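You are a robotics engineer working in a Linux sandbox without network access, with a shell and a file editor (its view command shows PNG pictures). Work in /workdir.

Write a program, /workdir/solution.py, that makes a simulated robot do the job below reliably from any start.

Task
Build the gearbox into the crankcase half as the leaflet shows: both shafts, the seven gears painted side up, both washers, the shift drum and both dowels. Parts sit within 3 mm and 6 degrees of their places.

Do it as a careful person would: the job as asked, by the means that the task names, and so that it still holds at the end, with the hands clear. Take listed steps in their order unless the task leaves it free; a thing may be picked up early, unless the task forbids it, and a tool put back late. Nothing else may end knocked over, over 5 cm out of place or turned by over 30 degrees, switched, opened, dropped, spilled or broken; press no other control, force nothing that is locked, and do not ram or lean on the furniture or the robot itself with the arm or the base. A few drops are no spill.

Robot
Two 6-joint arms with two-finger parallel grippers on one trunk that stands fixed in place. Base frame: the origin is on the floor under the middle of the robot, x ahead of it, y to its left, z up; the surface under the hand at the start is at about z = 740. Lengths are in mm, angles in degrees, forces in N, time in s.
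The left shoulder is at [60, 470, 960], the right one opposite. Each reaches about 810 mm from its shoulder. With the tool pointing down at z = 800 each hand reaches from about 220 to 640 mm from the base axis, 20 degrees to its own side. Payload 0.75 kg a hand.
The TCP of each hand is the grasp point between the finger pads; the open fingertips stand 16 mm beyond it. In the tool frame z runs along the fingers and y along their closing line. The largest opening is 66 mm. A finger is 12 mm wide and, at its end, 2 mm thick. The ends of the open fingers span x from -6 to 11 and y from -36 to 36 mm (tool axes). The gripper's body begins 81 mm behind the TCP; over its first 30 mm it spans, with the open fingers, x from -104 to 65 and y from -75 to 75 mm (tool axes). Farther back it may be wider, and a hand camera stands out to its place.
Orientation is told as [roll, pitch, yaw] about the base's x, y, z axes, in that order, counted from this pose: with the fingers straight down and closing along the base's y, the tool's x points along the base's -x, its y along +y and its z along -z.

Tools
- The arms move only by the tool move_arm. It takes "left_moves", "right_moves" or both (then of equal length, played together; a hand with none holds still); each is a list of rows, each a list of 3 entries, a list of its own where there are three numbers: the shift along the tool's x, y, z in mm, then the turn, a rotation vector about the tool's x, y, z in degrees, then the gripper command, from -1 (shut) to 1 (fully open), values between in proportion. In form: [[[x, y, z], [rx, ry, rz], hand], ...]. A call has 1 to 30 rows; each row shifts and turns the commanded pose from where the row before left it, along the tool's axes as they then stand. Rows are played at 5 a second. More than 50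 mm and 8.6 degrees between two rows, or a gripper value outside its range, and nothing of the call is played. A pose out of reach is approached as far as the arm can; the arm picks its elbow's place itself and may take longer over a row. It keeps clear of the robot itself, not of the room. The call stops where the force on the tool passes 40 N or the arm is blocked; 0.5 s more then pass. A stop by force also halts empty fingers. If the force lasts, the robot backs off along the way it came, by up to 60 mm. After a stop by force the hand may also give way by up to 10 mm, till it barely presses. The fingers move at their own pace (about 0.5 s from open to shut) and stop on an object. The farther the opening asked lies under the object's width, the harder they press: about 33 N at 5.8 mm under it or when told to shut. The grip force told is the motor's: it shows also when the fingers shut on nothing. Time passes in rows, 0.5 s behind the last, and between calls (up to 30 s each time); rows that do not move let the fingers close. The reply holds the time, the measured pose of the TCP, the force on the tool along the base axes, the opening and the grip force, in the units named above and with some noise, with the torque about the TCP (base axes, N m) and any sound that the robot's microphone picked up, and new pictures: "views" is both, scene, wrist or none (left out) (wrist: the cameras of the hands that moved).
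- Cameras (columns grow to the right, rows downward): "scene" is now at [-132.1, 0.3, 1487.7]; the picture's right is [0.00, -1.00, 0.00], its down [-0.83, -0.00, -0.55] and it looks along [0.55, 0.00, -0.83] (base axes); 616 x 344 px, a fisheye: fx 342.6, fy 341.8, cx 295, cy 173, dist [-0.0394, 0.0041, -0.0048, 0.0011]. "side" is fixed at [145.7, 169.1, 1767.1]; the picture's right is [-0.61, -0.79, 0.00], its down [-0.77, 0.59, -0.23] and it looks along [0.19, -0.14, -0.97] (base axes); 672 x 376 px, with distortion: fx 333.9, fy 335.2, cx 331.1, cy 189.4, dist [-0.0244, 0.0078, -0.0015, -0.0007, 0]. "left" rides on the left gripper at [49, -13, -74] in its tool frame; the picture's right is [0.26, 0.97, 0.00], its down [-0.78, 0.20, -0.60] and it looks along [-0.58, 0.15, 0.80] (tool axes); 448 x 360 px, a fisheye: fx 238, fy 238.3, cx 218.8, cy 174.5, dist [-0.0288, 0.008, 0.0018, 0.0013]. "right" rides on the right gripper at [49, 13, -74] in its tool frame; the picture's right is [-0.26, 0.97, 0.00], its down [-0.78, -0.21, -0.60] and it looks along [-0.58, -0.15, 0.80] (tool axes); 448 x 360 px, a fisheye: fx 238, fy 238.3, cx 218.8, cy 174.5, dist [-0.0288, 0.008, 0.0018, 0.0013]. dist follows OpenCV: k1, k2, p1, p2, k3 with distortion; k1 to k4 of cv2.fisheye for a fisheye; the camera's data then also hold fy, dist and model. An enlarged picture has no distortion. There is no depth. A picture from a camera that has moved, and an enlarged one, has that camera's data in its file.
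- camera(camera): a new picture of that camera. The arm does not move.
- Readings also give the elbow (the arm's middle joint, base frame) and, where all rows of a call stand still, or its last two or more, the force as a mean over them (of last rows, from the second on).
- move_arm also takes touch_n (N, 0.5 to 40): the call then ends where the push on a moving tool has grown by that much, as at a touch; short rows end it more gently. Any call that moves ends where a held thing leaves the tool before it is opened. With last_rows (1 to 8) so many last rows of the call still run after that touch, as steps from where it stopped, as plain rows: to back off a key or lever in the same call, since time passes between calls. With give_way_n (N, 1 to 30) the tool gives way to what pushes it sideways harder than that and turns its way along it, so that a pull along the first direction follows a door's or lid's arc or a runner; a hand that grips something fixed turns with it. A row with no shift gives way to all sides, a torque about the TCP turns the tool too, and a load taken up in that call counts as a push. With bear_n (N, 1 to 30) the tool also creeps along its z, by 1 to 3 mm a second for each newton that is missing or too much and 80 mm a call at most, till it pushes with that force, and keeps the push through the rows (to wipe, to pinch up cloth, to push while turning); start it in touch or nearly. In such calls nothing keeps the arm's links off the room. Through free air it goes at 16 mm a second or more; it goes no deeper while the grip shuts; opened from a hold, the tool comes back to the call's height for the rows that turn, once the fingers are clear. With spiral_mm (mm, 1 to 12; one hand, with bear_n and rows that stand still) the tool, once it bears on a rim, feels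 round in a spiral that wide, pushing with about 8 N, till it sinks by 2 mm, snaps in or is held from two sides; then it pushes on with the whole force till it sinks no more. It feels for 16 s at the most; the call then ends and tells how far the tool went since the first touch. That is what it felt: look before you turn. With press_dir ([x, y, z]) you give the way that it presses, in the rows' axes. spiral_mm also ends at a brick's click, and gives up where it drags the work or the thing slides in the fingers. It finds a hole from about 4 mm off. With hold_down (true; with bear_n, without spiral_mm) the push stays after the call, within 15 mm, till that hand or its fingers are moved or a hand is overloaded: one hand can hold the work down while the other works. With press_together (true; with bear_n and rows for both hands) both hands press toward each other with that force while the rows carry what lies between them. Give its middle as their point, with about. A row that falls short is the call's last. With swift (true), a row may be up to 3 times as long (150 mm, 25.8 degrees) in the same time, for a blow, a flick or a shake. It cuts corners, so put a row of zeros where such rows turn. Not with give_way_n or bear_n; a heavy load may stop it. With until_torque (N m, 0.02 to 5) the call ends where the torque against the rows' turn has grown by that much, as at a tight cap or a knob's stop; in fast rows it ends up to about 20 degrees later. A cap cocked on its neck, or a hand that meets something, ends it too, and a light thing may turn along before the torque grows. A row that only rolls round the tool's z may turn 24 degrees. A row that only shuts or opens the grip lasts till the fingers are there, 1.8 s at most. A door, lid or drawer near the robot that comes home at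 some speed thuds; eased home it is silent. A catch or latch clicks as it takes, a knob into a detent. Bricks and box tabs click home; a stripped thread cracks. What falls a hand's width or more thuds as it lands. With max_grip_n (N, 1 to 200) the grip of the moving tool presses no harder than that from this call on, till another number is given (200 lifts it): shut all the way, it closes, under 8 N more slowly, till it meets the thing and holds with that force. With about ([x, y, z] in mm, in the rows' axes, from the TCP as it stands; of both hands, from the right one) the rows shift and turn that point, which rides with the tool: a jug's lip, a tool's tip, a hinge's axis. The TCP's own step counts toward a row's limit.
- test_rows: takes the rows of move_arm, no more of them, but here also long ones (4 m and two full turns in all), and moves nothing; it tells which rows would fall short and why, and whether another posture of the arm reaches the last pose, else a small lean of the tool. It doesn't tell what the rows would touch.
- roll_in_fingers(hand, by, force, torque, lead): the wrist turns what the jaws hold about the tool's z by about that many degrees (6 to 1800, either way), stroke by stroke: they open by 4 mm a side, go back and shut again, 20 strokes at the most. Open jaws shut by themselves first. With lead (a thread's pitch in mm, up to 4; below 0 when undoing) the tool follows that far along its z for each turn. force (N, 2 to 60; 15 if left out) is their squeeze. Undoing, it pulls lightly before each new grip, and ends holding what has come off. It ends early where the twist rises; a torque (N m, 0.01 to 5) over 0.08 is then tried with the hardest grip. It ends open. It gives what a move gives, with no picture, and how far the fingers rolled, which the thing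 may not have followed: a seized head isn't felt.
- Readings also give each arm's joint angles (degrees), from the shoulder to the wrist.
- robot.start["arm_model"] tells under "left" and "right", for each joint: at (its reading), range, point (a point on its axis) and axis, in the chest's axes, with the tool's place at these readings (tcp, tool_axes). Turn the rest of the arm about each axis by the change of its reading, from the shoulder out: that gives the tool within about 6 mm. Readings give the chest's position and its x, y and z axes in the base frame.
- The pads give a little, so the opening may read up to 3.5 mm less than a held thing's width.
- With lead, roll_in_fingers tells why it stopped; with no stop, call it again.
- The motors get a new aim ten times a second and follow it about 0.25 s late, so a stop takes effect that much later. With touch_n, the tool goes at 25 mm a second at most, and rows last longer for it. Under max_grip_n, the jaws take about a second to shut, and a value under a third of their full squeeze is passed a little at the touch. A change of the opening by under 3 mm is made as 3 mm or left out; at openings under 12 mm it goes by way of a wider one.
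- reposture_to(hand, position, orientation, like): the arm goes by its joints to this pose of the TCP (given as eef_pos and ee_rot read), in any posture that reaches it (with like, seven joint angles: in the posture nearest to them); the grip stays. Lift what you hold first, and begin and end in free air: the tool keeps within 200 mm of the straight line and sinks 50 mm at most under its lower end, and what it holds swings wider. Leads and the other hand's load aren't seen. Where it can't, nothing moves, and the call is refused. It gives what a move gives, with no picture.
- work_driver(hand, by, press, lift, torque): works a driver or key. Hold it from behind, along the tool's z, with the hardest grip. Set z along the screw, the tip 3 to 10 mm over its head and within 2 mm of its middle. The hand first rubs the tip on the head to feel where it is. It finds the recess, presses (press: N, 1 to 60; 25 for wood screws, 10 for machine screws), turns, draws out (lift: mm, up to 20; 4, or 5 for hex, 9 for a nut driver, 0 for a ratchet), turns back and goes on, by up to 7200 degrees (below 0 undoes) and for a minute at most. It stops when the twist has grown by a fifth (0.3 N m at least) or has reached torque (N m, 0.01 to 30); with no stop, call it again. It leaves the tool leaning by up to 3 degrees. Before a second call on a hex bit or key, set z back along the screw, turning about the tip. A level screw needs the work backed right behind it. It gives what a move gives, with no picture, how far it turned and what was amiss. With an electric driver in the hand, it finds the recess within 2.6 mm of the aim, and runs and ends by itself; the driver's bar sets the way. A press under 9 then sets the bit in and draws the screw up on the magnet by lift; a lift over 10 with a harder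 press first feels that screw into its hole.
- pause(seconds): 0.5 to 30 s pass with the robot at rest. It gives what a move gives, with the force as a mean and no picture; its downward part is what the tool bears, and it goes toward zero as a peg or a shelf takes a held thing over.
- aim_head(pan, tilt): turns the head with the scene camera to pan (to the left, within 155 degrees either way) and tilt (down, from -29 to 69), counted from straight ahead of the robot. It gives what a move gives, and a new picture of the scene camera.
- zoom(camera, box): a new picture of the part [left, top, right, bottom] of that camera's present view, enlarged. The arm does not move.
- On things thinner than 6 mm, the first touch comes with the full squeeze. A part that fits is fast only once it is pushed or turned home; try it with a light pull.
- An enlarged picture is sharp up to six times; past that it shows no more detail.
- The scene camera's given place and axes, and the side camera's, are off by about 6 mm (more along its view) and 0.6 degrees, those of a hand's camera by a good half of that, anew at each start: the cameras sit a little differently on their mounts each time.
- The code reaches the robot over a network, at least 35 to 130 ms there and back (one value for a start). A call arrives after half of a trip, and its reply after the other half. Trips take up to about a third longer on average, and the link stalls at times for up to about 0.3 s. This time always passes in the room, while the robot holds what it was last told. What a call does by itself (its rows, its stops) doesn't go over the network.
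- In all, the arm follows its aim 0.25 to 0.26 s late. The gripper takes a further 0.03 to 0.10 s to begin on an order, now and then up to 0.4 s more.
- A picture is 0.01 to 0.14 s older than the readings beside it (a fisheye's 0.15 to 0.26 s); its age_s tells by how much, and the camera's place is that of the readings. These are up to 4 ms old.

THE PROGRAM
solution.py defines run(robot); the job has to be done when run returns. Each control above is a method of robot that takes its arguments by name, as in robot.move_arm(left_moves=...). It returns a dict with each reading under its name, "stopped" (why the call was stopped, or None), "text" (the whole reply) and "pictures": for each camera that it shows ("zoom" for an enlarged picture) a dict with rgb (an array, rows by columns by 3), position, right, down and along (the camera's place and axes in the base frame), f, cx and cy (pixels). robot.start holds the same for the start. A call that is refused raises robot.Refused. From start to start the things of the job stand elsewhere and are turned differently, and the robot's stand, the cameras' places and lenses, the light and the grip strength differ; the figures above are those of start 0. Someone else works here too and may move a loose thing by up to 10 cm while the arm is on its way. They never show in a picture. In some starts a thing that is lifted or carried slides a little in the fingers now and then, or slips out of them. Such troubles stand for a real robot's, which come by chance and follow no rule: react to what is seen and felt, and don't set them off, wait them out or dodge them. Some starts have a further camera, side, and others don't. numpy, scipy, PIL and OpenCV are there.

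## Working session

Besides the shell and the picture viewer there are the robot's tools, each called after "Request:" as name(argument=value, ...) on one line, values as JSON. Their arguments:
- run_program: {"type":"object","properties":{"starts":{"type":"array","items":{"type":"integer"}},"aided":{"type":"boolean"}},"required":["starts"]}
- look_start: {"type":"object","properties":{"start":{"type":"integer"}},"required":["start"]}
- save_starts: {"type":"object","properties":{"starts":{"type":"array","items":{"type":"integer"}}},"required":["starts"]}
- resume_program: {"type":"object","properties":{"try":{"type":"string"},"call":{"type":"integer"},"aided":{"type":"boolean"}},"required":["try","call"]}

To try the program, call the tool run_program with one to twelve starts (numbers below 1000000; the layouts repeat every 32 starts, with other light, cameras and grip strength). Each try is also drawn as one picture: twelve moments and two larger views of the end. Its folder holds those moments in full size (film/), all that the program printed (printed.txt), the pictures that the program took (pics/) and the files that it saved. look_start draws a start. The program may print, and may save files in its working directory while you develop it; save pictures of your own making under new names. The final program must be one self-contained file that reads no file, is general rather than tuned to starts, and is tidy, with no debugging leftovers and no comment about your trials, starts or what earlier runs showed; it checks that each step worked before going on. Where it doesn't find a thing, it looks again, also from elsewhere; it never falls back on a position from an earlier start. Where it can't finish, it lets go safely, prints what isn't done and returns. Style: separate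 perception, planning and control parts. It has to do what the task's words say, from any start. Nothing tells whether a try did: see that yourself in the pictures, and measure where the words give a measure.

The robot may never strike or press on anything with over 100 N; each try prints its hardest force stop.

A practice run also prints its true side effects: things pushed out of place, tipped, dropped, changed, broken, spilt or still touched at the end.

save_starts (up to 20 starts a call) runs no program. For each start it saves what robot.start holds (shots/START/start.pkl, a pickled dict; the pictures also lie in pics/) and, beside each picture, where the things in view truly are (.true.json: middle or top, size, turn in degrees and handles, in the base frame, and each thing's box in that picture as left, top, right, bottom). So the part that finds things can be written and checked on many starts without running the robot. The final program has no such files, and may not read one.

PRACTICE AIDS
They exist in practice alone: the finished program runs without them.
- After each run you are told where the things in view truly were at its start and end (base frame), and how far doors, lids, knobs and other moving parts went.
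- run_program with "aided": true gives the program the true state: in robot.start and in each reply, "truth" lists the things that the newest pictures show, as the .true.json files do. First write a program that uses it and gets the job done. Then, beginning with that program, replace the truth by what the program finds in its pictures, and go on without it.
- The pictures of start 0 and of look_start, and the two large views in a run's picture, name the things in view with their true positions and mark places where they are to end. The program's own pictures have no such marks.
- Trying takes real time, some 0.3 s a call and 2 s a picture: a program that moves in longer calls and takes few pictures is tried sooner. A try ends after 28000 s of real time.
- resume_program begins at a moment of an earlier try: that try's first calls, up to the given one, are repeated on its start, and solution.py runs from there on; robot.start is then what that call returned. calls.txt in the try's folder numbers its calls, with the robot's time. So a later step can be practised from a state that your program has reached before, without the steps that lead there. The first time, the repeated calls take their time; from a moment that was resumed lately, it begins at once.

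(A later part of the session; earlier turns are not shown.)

```bash
cd /workdir; cat src/24_bench.py src/30_perception.py
```

```text
FURNITURE = [  # x from, x to, y from, y to, top
    (-85, 86, -128, 143, BOARD_Z),  # the board under the crankcase
    (-43, 113, -257, -161, RACK_Z),  # the shafts' rack
    (-91, -59, -257, -161, 750.4),  # the dowels' rack
    (-158, -110, -186.6, -181, 747), (-158, -110, -236.6, -231, 747),  # the washers' rails
    (-24, 205, -900, -300, 753), (10, 195, -900, -328, 790),  # the wiring board and what is on it
    (-175, -70, -900, -352, 753), (-70, -35, -900, -368, 753),  # its leads
    (222, 420, -900, -352, 1000)]  # its card
SHAFT_HOLES = [Seat(Pose((85.0, -188.8, 744)), RACK_Z), Seat(Pose((35.0, -238.8, 744)), RACK_Z)]
RACK_HOLES = {MAIN_SHAFT: SHAFT_HOLES, COUNTERSHAFT: SHAFT_HOLES, DRUM: [Seat(Pose((-15.1, -188.8, 746)), RACK_Z)]}
MAT = (-213, 240, -400, 298)  # the part of it that is searched
CASE_FLOOR_Z = 781.0
LEAFLET_WIDTH, LEAFLET_DEPTH = 420.0, 195.0
LEAFLET_SLOPE = np.array([134.0, 0.0, 265.0])  # from the sheet's foot to its top
PLATFORM = (-400, 182, -720, 720, 835)  # the robot's own, in the base frame


class Relief:
    """The height of everything over the bench, on a grid."""
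    STEP = 1.25
    CORNER = np.array([-480.0, -900.0])
    CELLS = (760, 1280)
    MARGINS = (0, 1.5, 3, 6, 10, 18)

    def __init__(self, heights):
        self.heights = heights
        self.grown = {0: heights}

    @classmethod
    def of_bench(cls, base):
        """The fixed things. base is the robot's base frame in the bench frame."""
        relief = cls(np.full(cls.CELLS, MAT_Z, np.float32))
        for *sides, top in FURNITURE:
            relief.fill(rectangle(*sides), top)
        relief.fill(base.apply(rectangle(*PLATFORM[:4])), PLATFORM[4])
        rim = np.column_stack([RIM, np.zeros(len(RIM))])
        outward = np.cross(UP, unit(np.roll(rim, -1, 0) - np.roll(rim, 1, 0)))
        relief.fill(rim + outward * RIM_WIDTH, RIM_Z)
        relief.fill(rim, CASE_FLOOR_Z)
        for centres, radius, top in [(LUGS, 6.3, RIM_Z), (DOWEL_BOSSES, 10, RIM_Z), ([BIG_BEARING], 32, 785)]:
            for centre in centres:
                relief.fill(circle(24) * radius + (*centre, 0), top)
        return relief

    def fill(self, corners, top):
        cells = (corners[:, :2] - self.CORNER) / self.STEP
        cv2.fillPoly(self.heights, [np.round(cells[:, ::-1] * 16).astype(np.int32)], float(top), shift=4)
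        self.grown = {0: self.heights}

    def add_leaflet(self, foot):
        for x in np.arange(-2, LEAFLET_DEPTH, 3):
            top = MAT_Z + LEAFLET_SLOPE[2] * min(1, (x + 7) / LEAFLET_SLOPE[0])
            self.fill(foot.apply(rectangle(x, x + 4, -LEAFLET_WIDTH / 2 - 3, LEAFLET_WIDTH / 2 + 3)), top)

    def cells(self, points):
        index = np.round((points[..., :2] - self.CORNER) / self.STEP).astype(int)
        return tuple(np.clip(index[..., k], 0, self.CELLS[k] - 1) for k in (0, 1))

    def with_parts(self, parts):
        heights = self.heights.copy()
        for part in parts:
            if part.pose is not None:
                skin = part.pose.apply(part.shape.skin)
                np.maximum.at(heights, self.cells(skin), skin[:, 2])
        return Relief(heights)

    def height(self, points, margin=0):
        """The greatest height within the margin of each point; the least if the margin is below 0."""
        if margin not in self.grown:
            disc = cv2.getStructuringElement(cv2.MORPH_ELLIPSE, (2 * round(abs(margin) / self.STEP) + 1,) * 2)
            self.grown[margin] = (cv2.dilate if margin > 0 else cv2.erode)(self.heights, disc)
        return self.grown[margin][self.cells(points)]

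    def clearance(self, points, wariness=1.0):
        """The widest margin that all these points keep; -1 if one of them touches.

        wariness is the share of the margin that each point has to keep downwards as well."""
        kept = -1
        for margin in self.MARGINS:
            if (points[..., 2] - wariness * margin < self.height(points, margin) - 0.3).any():
                break
            kept = margin
        return kept

    def hides(self, points, eye):
        march = points[:, None] + unit(eye - points)[:, None] * np.arange(4.0, 100.0, 3.0)[:, None]
        return (march[..., 2] < self.height(march) - 2).any(1)


def rectangle(x_from, x_to, y_from, y_to):
    return np.array([(x_from, y_from, 0), (x_to, y_from, 0), (x_to, y_to, 0), (x_from, y_to, 0)], float)


# ======================================================================================
# Perception
# ======================================================================================

def sample(image, pixels):
    """The image's values at these (column, row) places, interpolated."""
    flat = pixels.reshape(-1, 2).astype(np.float32)
    padded = np.vstack([flat, np.zeros((1024 - len(flat) % 1024, 2), np.float32)]).reshape(-1, 1024, 2)
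    values = cv2.remap(image, padded, None, cv2.INTER_LINEAR, borderMode=cv2.BORDER_CONSTANT)
    return values.reshape((-1,) + image.shape[2:])[:len(flat)].reshape(pixels.shape[:-1] + image.shape[2:])


def stated_pose(picture):
    """The camera's pose in the base frame, as the robot states it."""
    u, _, vt = np.linalg.svd(np.column_stack([picture["right"], picture["down"], picture["along"]]))
    return Pose(picture["position"], u @ vt)


def edge_strength(slope, contrast):
    """How much of a change of colour goes the expected way."""
    signed = np.maximum(*((slope * contrast[..., k, :]).sum(-1) for k in (0, 1)))
    return np.where(contrast.any((-2, -1)), signed, norm(slope, axis=-1))


class View:
    """A picture, plain (fisheye) or enlarged (no distortion), and the pose it was taken from."""

    def __init__(self, picture, pose, balance=1.0, blockers=()):
        self.rgb = (picture["rgb"] * balance).astype(np.float32)
        self.hsv = cv2.cvtColor(cv2.GaussianBlur(self.rgb, (0, 0), 0.6), cv2.COLOR_RGB2HSV)
        self.rgb *= 170 / max(np.percentile(self.rgb[::4, ::4].mean(2), 97), 90)
        self.pose = pose
        self.blockers = list(blockers)
        self.focal = np.array([picture["f"], picture.get("fy", picture["f"])])
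        self.centre = np.array([picture["cx"], picture["cy"]])
        self.fisheye = picture["dist"] if picture.get("model") == "fisheye" else None
        self.size = np.array(self.rgb.shape[1::-1])
        self.slopes, self.tints = {}, {}

    def stretch(self, angle):
        return np.polyval([*self.fisheye[::-1], 1], angle * angle)

    def pixels(self, local):
        """Where points in the camera's own frame appear."""
        if self.fisheye is None:
            return local[..., :2] / np.maximum(local[..., 2:], 1e-3) * self.focal + self.centre
        off_axis = np.hypot(local[..., 0], local[..., 1]) + 1e-9
        angle = np.arctan2(off_axis, local[..., 2])
        return local[..., :2] * (angle * self.stretch(angle) / off_axis)[..., None] * self.focal + self.centre

    def project(self, points):
        return self.pixels(self.pose.local(points))

    def rays(self, pixels):
        flat = (np.asarray(pixels, float) - self.centre) / self.focal
        if self.fisheye is None:
            return unit(np.concatenate([flat, np.ones_like(flat[..., :1])], -1)) @ self.pose.R.T
        angle = bent = norm(flat, axis=-1, keepdims=True)
        for _ in range(8):
            angle = bent / self.stretch(angle)
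        return np.concatenate([unit(flat) * np.sin(angle), np.cos(angle)], -1) @ self.pose.R.T

    def on_level(self, pixels, z):
        rays = self.rays(pixels)
        return self.pose.p + rays * ((z - self.pose.p[2]) / rays[..., 2])[..., None]

    def framed(self, points, border=4):
        local = self.pose.local(points)
        pixels = self.pixels(local)
        inside = ((pixels > border) & (pixels < self.size - 1 - border)).all(-1)
        return inside & (local[..., 2] > 0.55 * norm(local, axis=-1))

    def sees(self, points):
        seen = self.framed(points)
        for blocker in self.blockers:
            seen[seen] = ~blocker.hides(points[seen], self.pose.p)
        return seen

    def scale(self, point):
        """Pixels a millimetre at this point."""
        return self.focal[0] / norm(point - self.pose.p)

    def normals(self, edges):
        """Where the edge points appear, and the direction across each edge in the picture."""
        pixels = self.project(edges.points)
        tangent = self.project(edges.points + edges.tangents * 0.1) - pixels
        across = self.project(edges.points + edges.across * 0.1) - pixels
        normal = unit(tangent[:, ::-1] * [-1, 1])
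        return pixels, normal * np.where((normal * across).sum(1) < 0, -1, 1)[:, None]

    def edge_offsets(self, pixels, normal, contrast, reach):
        """How far along its normal each edge lies from where it is expected, and whether it shows."""
        steps = np.arange(-reach - 1.5, reach + 1.6, 0.5)
        line = pixels[:, None] + normal[:, None] * steps[:, None]
        sideways = (normal[:, ::-1] * [-1, 1])[:, None]
        colours = sum(sample(self.rgb, line + sideways * k) for k in (-1, 0, 1)) / 3
        slope = gaussian_filter1d(colours, 1.3, axis=1, order=1) * 2 / math.sqrt(3)
        strength = edge_strength(slope, contrast[:, None])
        inner = strength[:, 1:-1]
        peaks = (inner > strength[:, :-2]) & (inner >= strength[:, 2:])
        merit = np.where(peaks, np.minimum(inner, 20) * np.exp(-0.7 * (steps[1:-1] / reach) ** 2), 0)
        best, rows = merit.argmax(1) + 1, np.arange(len(pixels))
        before, top, after = (strength[rows, best + k] for k in (-1, 0, 1))
        offsets = steps[best] + 0.25 * (before - after) / np.minimum(before - 2 * top + after, -1e-6)
        return offsets, (merit.max(1) > 0) & (top > 3.5) & (np.abs(offsets) <= reach)

    def tint(self, colours):
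        """A picture that is 1 where one of these colours shows, else 0."""
        if colours not in self.tints:
            self.tints[colours] = np.any([colour.shows(self.hsv) for colour in colours], 0).astype(np.float32)
        return self.tints[colours]

    def agreement(self, pixels, normal, contrast, blur):
        """From 0 to 1, how well the picture shows edges with these normals at these places."""
        if blur not in self.slopes:
            smooth = cv2.GaussianBlur(self.rgb, (0, 0), blur)
            slopes = [cv2.Sobel(smooth, cv2.CV_32F, dx, 1 - dx) for dx in (1, 0)]
            total = np.sqrt(sum(s * s for s in slopes).sum(2, keepdims=True)) + 45 / blur
            self.slopes[blur] = [s / total for s in slopes]
        slope = sum(sample(s, pixels) * normal[..., k:k + 1] for k, s in enumerate(self.slopes[blur]))
        return np.maximum(edge_strength(slope, unit(contrast)), 0) ** 2


@dataclass
class Fit:
    """A pose that was fitted to pictures, and how many of the expected edge points agree."""
    pose: Pose
    information: np.ndarray
    matched: int
    expected: int

    @property
    def share(self):
        return self.matched / (self.expected + 8)

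    @property
    def evidence(self):
        return self.matched - 0.3 * (self.expected - self.matched)


def stiffness(*spreads):
    return np.diag(1 / np.square(np.array(spreads, float)))


def align(views, outline, guess, prior, reaches):
    """Moves a thing from the guessed pose till its edges meet those in the pictures.

    outline(view, pose) gives the thing's edges that the view can see. prior is the information
    matrix of the guess, and reaches are the search widths of the rounds, in pixels."""
    pose, information, matched, expected = guess, np.zeros((6, 6)), 0, 0
    for reach in reaches:
        rows, misses, expected = [np.zeros((0, 6))], [np.zeros(0)], 0
        for view in views:
            edges = outline(view, pose)
            if len(edges) < 3:
                continue
            coarseness = np.clip(view.scale(pose.p if norm(pose.p - view.pose.p) > 1 else CASE_MIDDLE) / 2.5, 1, 2)
            pixels, normal = view.normals(edges)
            offsets, found = view.edge_offsets(pixels, normal, edges.contrast, reach * coarseness)
            gain = np.column_stack([((view.project(edges.points + step) - pixels) * normal).sum(1) / 0.05
                                    for step in np.eye(3) * 0.05])
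            rows.append(np.hstack([gain, np.cross(edges.points - pose.p, gain) * RAD])[found] / coarseness)
            misses.append(offsets[found] / coarseness)
            expected += len(edges)
        rows, misses = np.vstack(rows), np.concatenate(misses)
        change, pull = np.zeros(6), prior @ pose.change_to(guess)
        for width in (0.8, 0.6, 0.4, 0.4, 0.4):
            weights = 2.5 / (1 + ((misses - rows @ change) / (reach * width)) ** 2) ** 2
            information = rows.T @ (rows * weights[:, None])
            change = np.linalg.solve(information + prior, rows.T @ (weights * misses) + pull)
        pose = pose.nudged(change)
        matched = int((np.abs(misses - rows @ change) < 0.8).sum())
    return Fit(pose, information, matched, expected)


def distinct_best(scores, places, spacing, count):
    """Indices of the best scores whose places lie at least `spacing` apart."""
    chosen, scores = [], np.array(scores, float)
    while len(chosen) < count and np.isfinite(scores.max(initial=-np.inf)):
        chosen.append(scores.argmax())
        scores[norm(places - places[chosen[-1]], axis=1) < spacing] = -np.inf
    return chosen


def locate_camera(views, prior, reaches=(5, 3, 2, 2)):
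    """The true pose of the camera that took these views, from the crankcase's edges in them."""
    camera = views[0].pose
    edges = Edges.join([CASE_EDGES])
    seen = {id(view): edges[view.sees(edges.points)].placed(Pose(-camera.p)) for view in views}
    fit = align(views, lambda view, pose: seen[id(view)].placed(pose), Pose(camera.p), prior, reaches)
    fit.pose = Pose(camera.p) @ fit.pose.inverse() @ camera
    return fit


def box_round(view, points, least):
    """A square of the picture, within its frame, that holds these points."""
    pixels = view.project(points)
    low, high = pixels.min(0), pixels.max(0)
    half = min(max((high - low).max() / 2 + 6, least), view.size.min() / 2 - 1)
    middle = np.clip((low + high) / 2, half, view.size - 1 - half)
    return [int(v) for v in (*(middle - half), *(middle + half))]


def white_balance(view):
    """The gains of red, green and blue that give the crankcase's floor its usual grey."""
    floor = grid([-45, -30, 30, 45], [-60, -40, -20, 0], [CASE_FLOOR_Z])
    floor = floor[view.sees(floor)]
    if len(floor) < 4:
        return np.ones(3)
    colours = sample(cv2.blur(view.rgb, (3, 3)), view.project(floor)) + 1
    return np.array([1.05, 1, 0.95]) / np.median(colours / colours[:, 1:2], 0)


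def search_camera(view, prior):
    """Like locate_camera, for a camera that may be turned by several degrees."""
    camera = view.pose
    edges = CASE_EDGES[view.sees(CASE_EDGES.points)][::2]
    if len(edges) < 20:
        return Fit(camera, np.zeros((6, 6)), 0, 0)
    turns = grid(np.arange(-8, 8.1, 0.8), np.arange(-8, 8.1, 0.8), np.arange(-8, 8.1, 2))
    matrices = Rotation.from_rotvec(turns, degrees=True).as_matrix()
    pixels = view.pixels(camera.local(edges.points) @ matrices)
    scores = view.agreement(pixels, view.normals(edges)[1], edges.contrast, 1.5).sum(1)
    fits = []
    for k in distinct_best(scores, turns[:, :2], 1.5, 4):
        view.pose = Pose(camera.p, camera.R @ matrices[k])
        for reaches in ((8, 6, 4), (4, 3, 2, 2)):
            fit = locate_camera([view], prior, reaches)
            view.pose = fit.pose
        fits.append(fit)
    view.pose = camera
    return max(fits, key=lambda fit: fit.matched)


def find_case(view):
    """The bench frame in the base frame, from a view whose pose is given in the base frame."""
    step, camera = 2.5, view.pose
    xs, ys = np.arange(150, 900, step), np.arange(-600, 600, step)
    pixels = view.project(grid(xs, ys, [RIM_Z])).reshape(len(xs), len(ys), 2)
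    plan = cv2.GaussianBlur(sample(view.rgb.mean(2), pixels), (0, 0), 1.2)
    slopes = np.stack([cv2.Sobel(plan, cv2.CV_32F, k, 1 - k) for k in (0, 1)])
    slopes /= norm(slopes, axis=0) + 40
    rim = CASE_EDGES[CASE_EDGES.points[:, 2] > RIM_Z - 1]
    scores, places = [], []
    for yaw in range(0, 360, 4):
        edges = rim.placed(Pose(R=about_z(yaw)))
        kernels = np.zeros((2, 121, 121), np.float32)
        i, j = np.round(edges.points[:, :2] / step).astype(int).T + 60
        kernels[:, i, j] = (edges.across[:, :2] * np.sign(edges.contrast[:, 0, :1])).T
        score = sum(cv2.filter2D(s, -1, k, borderType=cv2.BORDER_CONSTANT) for s, k in zip(slopes, kernels))
        i, j = np.unravel_index(score.argmax(), score.shape)
        scores.append(score[i, j])
        places.append((xs[i], ys[j], yaw))
    fits = []
    for k in distinct_best(scores, np.array(places), 6, 6):
        guess = Pose((*places[k][:2], 0), about_z(places[k][2]))
        fits.append(align([view], lambda v, pose: CASE_EDGES.placed(pose), guess,
                          stiffness(30, 30, 0.01, 0.001, 0.001, 5), (4, 3, 2, 1.5, 1.5)))
    return max(fits, key=lambda fit: fit.matched)


class ArmModel:
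    """Where an arm's tool and camera truly are for given joint readings.

    It learns 17 numbers from pictures of the crankcase: the joints' offsets, the place and lean
    of the arm's foot, and the camera's seat on the gripper."""
    PRIOR = stiffness(*[2.5] * 6, 15, 15, 4, 0.3, 0.3, 4, 4, 4, 0.4, 0.4, 0.4)
    SCATTER = np.array([0.35, 0.35, 0.35, 0.08, 0.08, 0.08])

    def __init__(self, hand, base, mount):
        self.hand, self.stated_mount = hand, mount
        self.stated_foot = base @ Pose(shoulder(hand))
        self.sightings = []
        self.fingers = Pose()
        self.covariance = np.linalg.inv(self.PRIOR)
        self.adopt(np.zeros(17))

    def adopt(self, numbers):
        self.numbers, self.offsets = numbers, numbers[:6]
        self.foot = self.stated_foot.nudged(np.append(numbers[6:11], 0))
        self.base = self.foot @ Pose(-shoulder(self.hand))
        self.mount = self.stated_mount.nudged(numbers[11:])

    def gripper(self, q):
        return self.base @ forward(self.hand, q + self.offsets)[0]

    def tool(self, q):
        return self.gripper(q) @ self.fingers

    def camera(self, q):
        return self.gripper(q) @ self.mount

    def joints(self, tool):
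        q = inverse(self.hand, self.base.inverse() @ tool @ self.fingers.inverse())
        return None if q is None else q - self.offsets

    def jacobian(self, q, point):
        """How a point that rides with the tool moves and turns for a degree of each joint."""
        _, axes, pivots = forward(self.hand, q + self.offsets)
        axes = axes @ self.base.R.T
        return np.hstack([np.cross(axes, point - self.base.apply(pivots)) * RAD, axes]).T

    def sensitivity(self, q):
        tool = self.gripper(q)
        eye = tool.apply(self.mount.p)
        level = np.eye(3)[:2]
        lean = np.hstack([np.cross(level, eye - self.foot.p) * RAD, level]).T
        return np.hstack([self.jacobian(q, eye), np.eye(6)[:, :3], lean, np.kron(np.eye(2), tool.R)])

    def doubt(self, q):
        """Covariance of the camera's predicted pose."""
        H = self.sensitivity(q)
        return H @ self.covariance @ H.T + np.diag(self.SCATTER**2) * 4

    def learn(self, q, fit):
        """Takes in a sighting. Those from postures near the newest one count most."""
        self.sightings.append((q, fit))
        weights = []
        for q_then, seen in self.sightings:
            scatter = np.diag((self.SCATTER * min(1, 0.2 + np.abs(q_then - q).max() / 12)) ** 2)
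            weights.append(np.linalg.solve(np.eye(6) + seen.information @ scatter, seen.information))
        for _ in range(3 if len(self.sightings) < 12 else 1):
            normal, pull = self.PRIOR.copy(), -self.PRIOR @ self.numbers
            for (q_then, seen), weight in zip(self.sightings, weights):
                H, miss = self.sensitivity(q_then), self.camera(q_then).change_to(seen.pose)
                if len(self.sightings) >= 12 and q_then is not q:
                    weight = weight / (1 + miss @ weight @ miss / 60)
                normal += H.T @ weight @ H
                pull += H.T @ weight @ miss
            self.covariance = np.linalg.inv(normal)
            self.adopt(self.numbers + self.covariance @ pull)
```

```bash
cd /workdir; cat src/32_partfit.py src/34_finder.py
```

```text
def visible_edges(shape, view, pose):
    edges = shape.edges(pose.local(view.pose.p), view.scale(pose.p)).placed(pose)
    return edges[view.sees(edges.points)]


def part_prior(pose, pivot, axes, shifts, tilts):
    """Information about a part's pose: spreads along and about these axes, round a pivot."""
    lever = pivot - pose.p
    carry = np.eye(6)
    carry[:3, 3:] = np.cross(np.eye(3), lever).T * RAD
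    own = np.kron(np.eye(2), axes.T) @ carry
    spin = np.concatenate([np.zeros(3), pose.axis])
    return own.T @ stiffness(*shifts, *tilts) @ own + np.outer(spin, spin) * 4


def fit_part(views, shape, guess, prior, reaches=(4, 3, 2, 1.5, 1.5)):
    return align(views, lambda view, pose: visible_edges(shape, view, pose), guess, prior, reaches)


def likely_poses(view, shape, poses, spacing, count):
    """Those of these poses, which must differ little as seen from the camera, that look best."""
    places, turns = np.array([pose.p for pose in poses]), np.array([pose.R for pose in poses])
    centre = poses[norm(places - places.mean(0), axis=1).argmin()]
    edges = shape.edges(centre.local(view.pose.p), view.scale(centre.p))
    normal = view.normals(edges.placed(centre))[1]
    points = edges.points @ turns.transpose(0, 2, 1) + places[:, None]
    blur = float(np.clip(round(view.scale(centre.p) * spacing * 0.7), 1, 9))
    seen = view.sees(centre.apply(edges.points))
    scores = (view.agreement(view.project(points), normal, edges.contrast, blur) * seen).sum(1)
    ends = np.hstack([places, places + turns[:, :, 2] * shape.length])
    return [poses[k] for k in distinct_best(scores, ends, 3 * spacing, count)]


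def measure_resting(views, shape, guess, span):
    """The pose of a part that rests within `span` of the guess, at about its height and tilt."""
    tilt, lift = (0.3, 0.5) if abs(guess.axis[2]) > 0.999 else (1.5, 1.0) if shape.length > 50 else (4, 1.0)
    spacing = max(0.7, span / 16)
    shifts = np.arange(-round(span / spacing), round(span / spacing) + 1) * spacing
    poses = [guess.shifted(shift) for shift in grid(shifts, shifts, [0])]
    fits = []
    for pose in likely_poses(views[0], shape, poses, spacing, 3):
        prior = part_prior(pose, pose.apply(shape.middle), np.eye(3), (5, 5, lift), (tilt, tilt, 5))
        fits.append(fit_part(views, shape, pose, prior))
    return max(fits, key=lambda fit: fit.share)


def measure_seated(views, shape, seat):
    """The pose of a part in or on this seat. It may have stuck on its way down."""
    fits = []
    poses = [seat.pose.raised(height) for height in np.arange(-2, seat.depth + 3)]
    for pose in [seat.pose] + likely_poses(views[0], shape, poses, 1.0, 2):
        prior = part_prior(pose, pose.p, np.eye(3), (0.7, 0.7, 2), (1, 1, 5))
        fits.append(fit_part(views, shape, pose, prior))
    return max(fits, key=lambda fit: fit.share + 0.1 * (fit is fits[0]))


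def slid_poses(view, shape, tool, guess, slack, swings=(0,)):
    """The likely poses of a held part that may have slid by the slack and turned by one of the swings."""
    steps, grip = np.linspace(-1, 1, 11), Pose(tool.apply(PINCH), tool.R)
    lever = max(shape.length / 2, shape.radius)
    changes = grid(steps * slack, [0], steps * slack, steps[::2] * min(slack / lever / RAD, 6))
    held, likely = grip.inverse() @ guess, [guess]
    for swung in swings:
        poses = [grip @ Pose(change[:3], about_y(swung + change[3])) @ held for change in changes]
        likely += likely_poses(view, shape, poses, slack / 5, 3 if swung == 0 else 1)
    return likely


def measure_held(view, shape, tool, guess, starts):
    """The pose of a part between the fingers, fitted from these starts. The nearer the guess, the likelier."""
    def merit(fit):
        moved = norm(fit.pose.apply(shape.hull) - guess.apply(shape.hull), axis=1).max()
        return fit.evidence - min(8, (moved / 2) ** 2) - angle_between(fit.pose.axis, guess.axis) / 4

    priors = [part_prior(pose, tool.apply(PINCH), tool.R, (2, 0.8, 2), (0.5, 3, 0.5)) for pose in starts]
    return max((fit_part([view], shape, pose, prior) for pose, prior in zip(starts, priors)), key=merit)

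@dataclass
class Sighting:
    """A pose in which a view seems to show a part. The merit runs from 0 to 1."""
    pose: Pose
    merit: float


def leanings(tilts, step):
    """Turns of a part whose axis leans by each of these angles, in directions all round."""
    return [about_z(way) @ about_y(tilt) for tilt in tilts for way in range(0, 360 if tilt % 180 else 1, step)]


UPRIGHT = leanings([0], 1)


def unusual_turns(shape):
    """Groups of the turns other than upright in which a part may come to rest."""
    if shape is WASHER:
        return [leanings([17, 30], 40)]
    if shape.length < shape.radius * 2:
        return [leanings([15, 30], 40)]
    return [leanings([90], 15), leanings([18], 40)]


def lowered(relief, shape, R, places):
    """Where a part with this turn comes to rest when its middle is lowered over these places.

    Also tells whether it would stay so: one that leans must be propped up beyond its middle."""
    hull = (shape.hull - shape.middle) @ R.T
    hull = hull[np.argsort(hull[:, 2])]
    underside = hull[np.unique(np.round(hull[:, :2] / 5) @ [1, 1000], return_index=True)[1]]
    points = places[:, None] * [1, 1, 0] + underside
    heights = (relief.height(points, -2) - underside[:, 2]).max(1)
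    steady = np.ones(len(places), bool)
    if 0.3 < abs(R[2, 2]) < 0.99:
        beyond = underside[:, :2] @ underside[0, :2] < 0
        steady = (relief.height(points[:, beyond], 3) - underside[beyond, 2]).max(1) > heights - 2.5
    return places * [1, 1, 0] + UP * heights[:, None] - R @ shape.middle, steady


def sweep(view, relief, shape, R, places, spacing):
    """The part's origins, with this turn, over places near one another, and how well the view shows each."""
    origins, steady = lowered(relief, shape, R, places)
    origins = origins[steady]
    if len(origins) == 0:
        return origins, np.zeros(0)
    middle = Pose(np.median(origins, 0), R)
    eye, tint = middle.local(view.pose.p), view.tint(shape.colours)

    def share(points):
        return sample(tint, view.project(origins[:, None] + points @ R.T)).sum(1) / max(len(points), 1)

    scores = share(shape.marks_seen(eye))
    origins, scores = origins[scores > 0.4], scores[scores > 0.4]
    edges = shape.edges(eye) if len(origins) else []
    if len(edges) < 3:
        return origins[:0], scores[:0]
    edges = edges[::max(1, len(edges) // 45)]
    normal = view.normals(edges.placed(middle))[1]
    blur = int(np.clip(round(view.scale(middle.p) * spacing * 0.5), 1, 5))
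    agreement = view.agreement(view.project(origins[:, None] + edges.points @ R.T), normal, edges.contrast, blur)
    return origins, (scores - 0.7 * share(shape.halo(edges, eye))) * agreement.mean(1)


def candidates(view, relief, shape, turns, places, spacing):
    """The few poses in which the view most likely shows the part, resting over one of these places."""
    height = (shape.marks @ turns[0][2]).mean() - (shape.hull @ turns[0][2]).min()
    spots = places * [1, 1, 0] + UP * (relief.height(places, -2) + height)[:, None]
    spots = spots[view.framed(spots)]
    if len(spots) == 0:
        return []
    window = int(2.4 * norm(shape.marks[:, :2], axis=1).max() * view.scale(spots.mean(0))) + 1
    filled = sample(cv2.blur(view.tint(shape.colours), (window, window)), view.project(spots))
    spots = spots[filled > (0.2 if shape.bore else 0.45)]
    spots = spots[view.sees(spots + UP * shape.length / 5)]
    cell_of = np.floor(spots[:, :2] / 50) @ [1, 1000]
    scores, poses = [], []
    for cell in np.unique(cell_of):
        for R in turns:
            origins, score = sweep(view, relief, shape, R, spots[cell_of == cell], spacing)
            for k in distinct_best(score, origins, 6, 2):
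                scores.append(score[k])
                poses.append(Pose(origins[k], R))
    ends = np.array([[*pose.p, *pose.along(max(shape.length, 20))] for pose in poses])
    return [poses[k] for k in distinct_best(scores, ends, 7, 4)]


def sharpened(view, relief, shape, pose):
    """The best pose near this one, for a long part that lies or leans."""
    places = pose.apply(shape.middle) + grid(range(-5, 6), range(-5, 6), [0])
    level, best = unit(np.cross(UP, pose.axis)), (0, pose)
    for yaw, tilt in grid([-6, -3, 0, 3, 6], [0]) if abs(pose.axis[2]) < 0.2 else grid([-15, 0, 15], [-4, 0, 4]):
        R = about_z(yaw) @ turn(level * tilt) @ pose.R
        origins, scores = sweep(view, relief, shape, R, places, 1)
        if scores.max(initial=0) > best[0]:
            best = (scores.max(), Pose(origins[scores.argmax()], R))
    return best[1]


def fit_resting(view, relief, shape, pose):
    """Fits the part to the view, keeping it on what it rests on."""
    lean = 0.3 if abs(pose.axis[2]) > 0.999 else 6
    if lean > 1 and shape.length > 50:
        pose, lean = sharpened(view, relief, shape, pose), 1.5
    for reaches in ((5, 4, 3), (2, 1.5, 1.5)):
        prior = part_prior(pose, pose.apply(shape.middle), np.eye(3), (5, 5, 1), (lean, lean, 6))
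        fit = fit_part([view], shape, pose, prior, reaches)
        middle = fit.pose.apply(shape.middle)
        sink = lowered(relief, shape, fit.pose.R, middle[None])[0][0, 2] - fit.pose.p[2]
        pose = fit.pose.shifted((middle - view.pose.p) * np.clip(sink, -4, 4) / (middle - view.pose.p)[2])
    fit.pose = pose
    return fit


def likeness(view, shape, pose):
    """From 0 to 1, how much of the part's edges and colour the view shows in this pose."""
    def share(points):
        points = pose.apply(points)
        tints = sample(view.tint(shape.colours), view.project(points[view.sees(points)]))
        return tints.sum() / (len(tints) + 0.1)

    eye = pose.local(view.pose.p)
    outline, edges = shape.edges(eye), visible_edges(shape, view, pose)
    if len(edges) < 3:
        return 0.0
    pixels, normal = view.normals(edges)
    coarseness = max(1, view.scale(pose.p) / 2.5)
    near = pixels + normal * (np.array([-0.7, 0, 0.7]) * coarseness)[:, None, None]
    agreement = view.agreement(near, normal, edges.contrast, min(2, round(coarseness))).max(0)
    shown = np.clip((agreement - 0.1) / 0.25, 0, 1).sum() / (0.3 * len(edges) + 0.7 * len(outline) + 10)
    colour = share(shape.marks_seen(eye)) - 0.7 * share(shape.halo(outline, eye))
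    return shown * np.clip(colour / 0.7, 0, 1)


def sightings(views, relief, shape, turns, places, spacing):
    """Where the views seem to show a part with one of these turns, resting over one of these places."""
    found = []
    for view in views:
        for pose in candidates(view, relief, shape, turns, places, spacing):
            fit = fit_resting(view, relief, shape, pose)
            if lowered(relief, shape, fit.pose.R, fit.pose.apply(shape.middle)[None])[1][0]:
                handicap = 0.03 * (turns is not UPRIGHT) + (fit.pose.apply(shape.hull)[:, 2].min() - MAT_Z) / 1000
                found.append(Sighting(fit.pose, math.sqrt(fit.share * likeness(view, shape, fit.pose)) - handicap))
    return found


def sightings_in(views, shape, seats):
    """How well the views show a part in each of these seats."""
    found = []
    for view in views:
        for seat in seats:
            if view.framed(seat.pose.apply(shape.middle)):
                fit = measure_resting([view], shape, seat.pose, 3)
                found.append(Sighting(seat.pose, math.sqrt(fit.share * likeness(view, shape, fit.pose))))
    return found


LEAST_MERIT = {WASHER: 0.58, DOWEL: 0.48, DRUM: 0.36, GEARS["white"]: 0.66}


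def identify(views, bench, parts, shape, wanted, tumbled):
    """The poses in which the views, all from one place, show parts of this shape, the best first.

    The known parts are left out. wanted(places) tells which places to try. Most parts are
    looked for upright only, unless they may have tumbled."""
    spacing = 1.0 if shape is DOWEL else 3.0 if shape.length > 50 else 2.0
    relief, eye = bench.with_parts(parts), views[0].pose.p
    places = grid(np.arange(*MAT[:2], spacing), np.arange(*MAT[2:], spacing), [0])
    places = places[wanted(places) & (relief.height(places, 2) == bench.height(places, 2))]
    holes = [hole for hole in RACK_HOLES.get(shape, []) if relief.height(hole.pose.p, 2) <= RACK_Z + 0.1]
    found = sightings_in(views, shape, holes)
    groups = [] if shape in (MAIN_SHAFT, COUNTERSHAFT) and not tumbled else [UPRIGHT]
    for turns in groups + (unusual_turns(shape) if tumbled or shape in (WASHER, DRUM) else []):
        found += sightings(views, relief, shape, turns, places, spacing)
    poses = []
    for sighting in sorted(found, key=lambda sighting: -sighting.merit):
        ray = sighting.pose.apply(shape.middle) - eye
        apart = all(norm(np.cross(ray, unit(pose.apply(shape.middle) - eye))) > shape.radius * 1.3 for pose in poses)
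        trace("    sighting", round(sighting.merit, 2), sighting.pose.p, sighting.pose.axis) if sighting.merit > 0.3 and apart else None
        if sighting.merit > LEAST_MERIT.get(shape, 0.55) and apart:
            poses.append(sighting.pose)
    return poses


def find_leaflet(view):
    """The middle of the leaflet's foot, with x across the foot and away from the robot."""
    left, right = np.array([(0, LEAFLET_WIDTH / 2, 3), (0, -LEAFLET_WIDTH / 2, 3)])
    sides = [Edges.line(end, end + LEAFLET_SLOPE * 0.7, unit(end), -BRIGHTER, 12) for end in (left, right)]
    edges = Edges.join([Edges.line(left, right, -unit(LEAFLET_SLOPE), -BRIGHTER, 30), *sides])
    places = grid(np.arange(70, 330, 5), np.arange(-200, 200, 5), [MAT_Z])
    best = (-1, None)
    for yaw in range(-24, 25, 2):
        turned = edges.placed(Pose(R=about_z(yaw)))
        normal = view.normals(turned.placed(Pose(places.mean(0))))[1]
        scores = view.agreement(view.project(places[:, None] + turned.points), normal, edges.contrast, 1).mean(1)
        if scores.max() > best[0]:
            best = (scores.max(), Pose(places[scores.argmax()], about_z(yaw)))

    def outline(_, pose):
        placed = edges.placed(pose)
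        return placed[view.sees(placed.points)]

    return align([view], outline, best[1], stiffness(10, 10, 0.01, 0.001, 0.001, 3), (2, 1.5))
```

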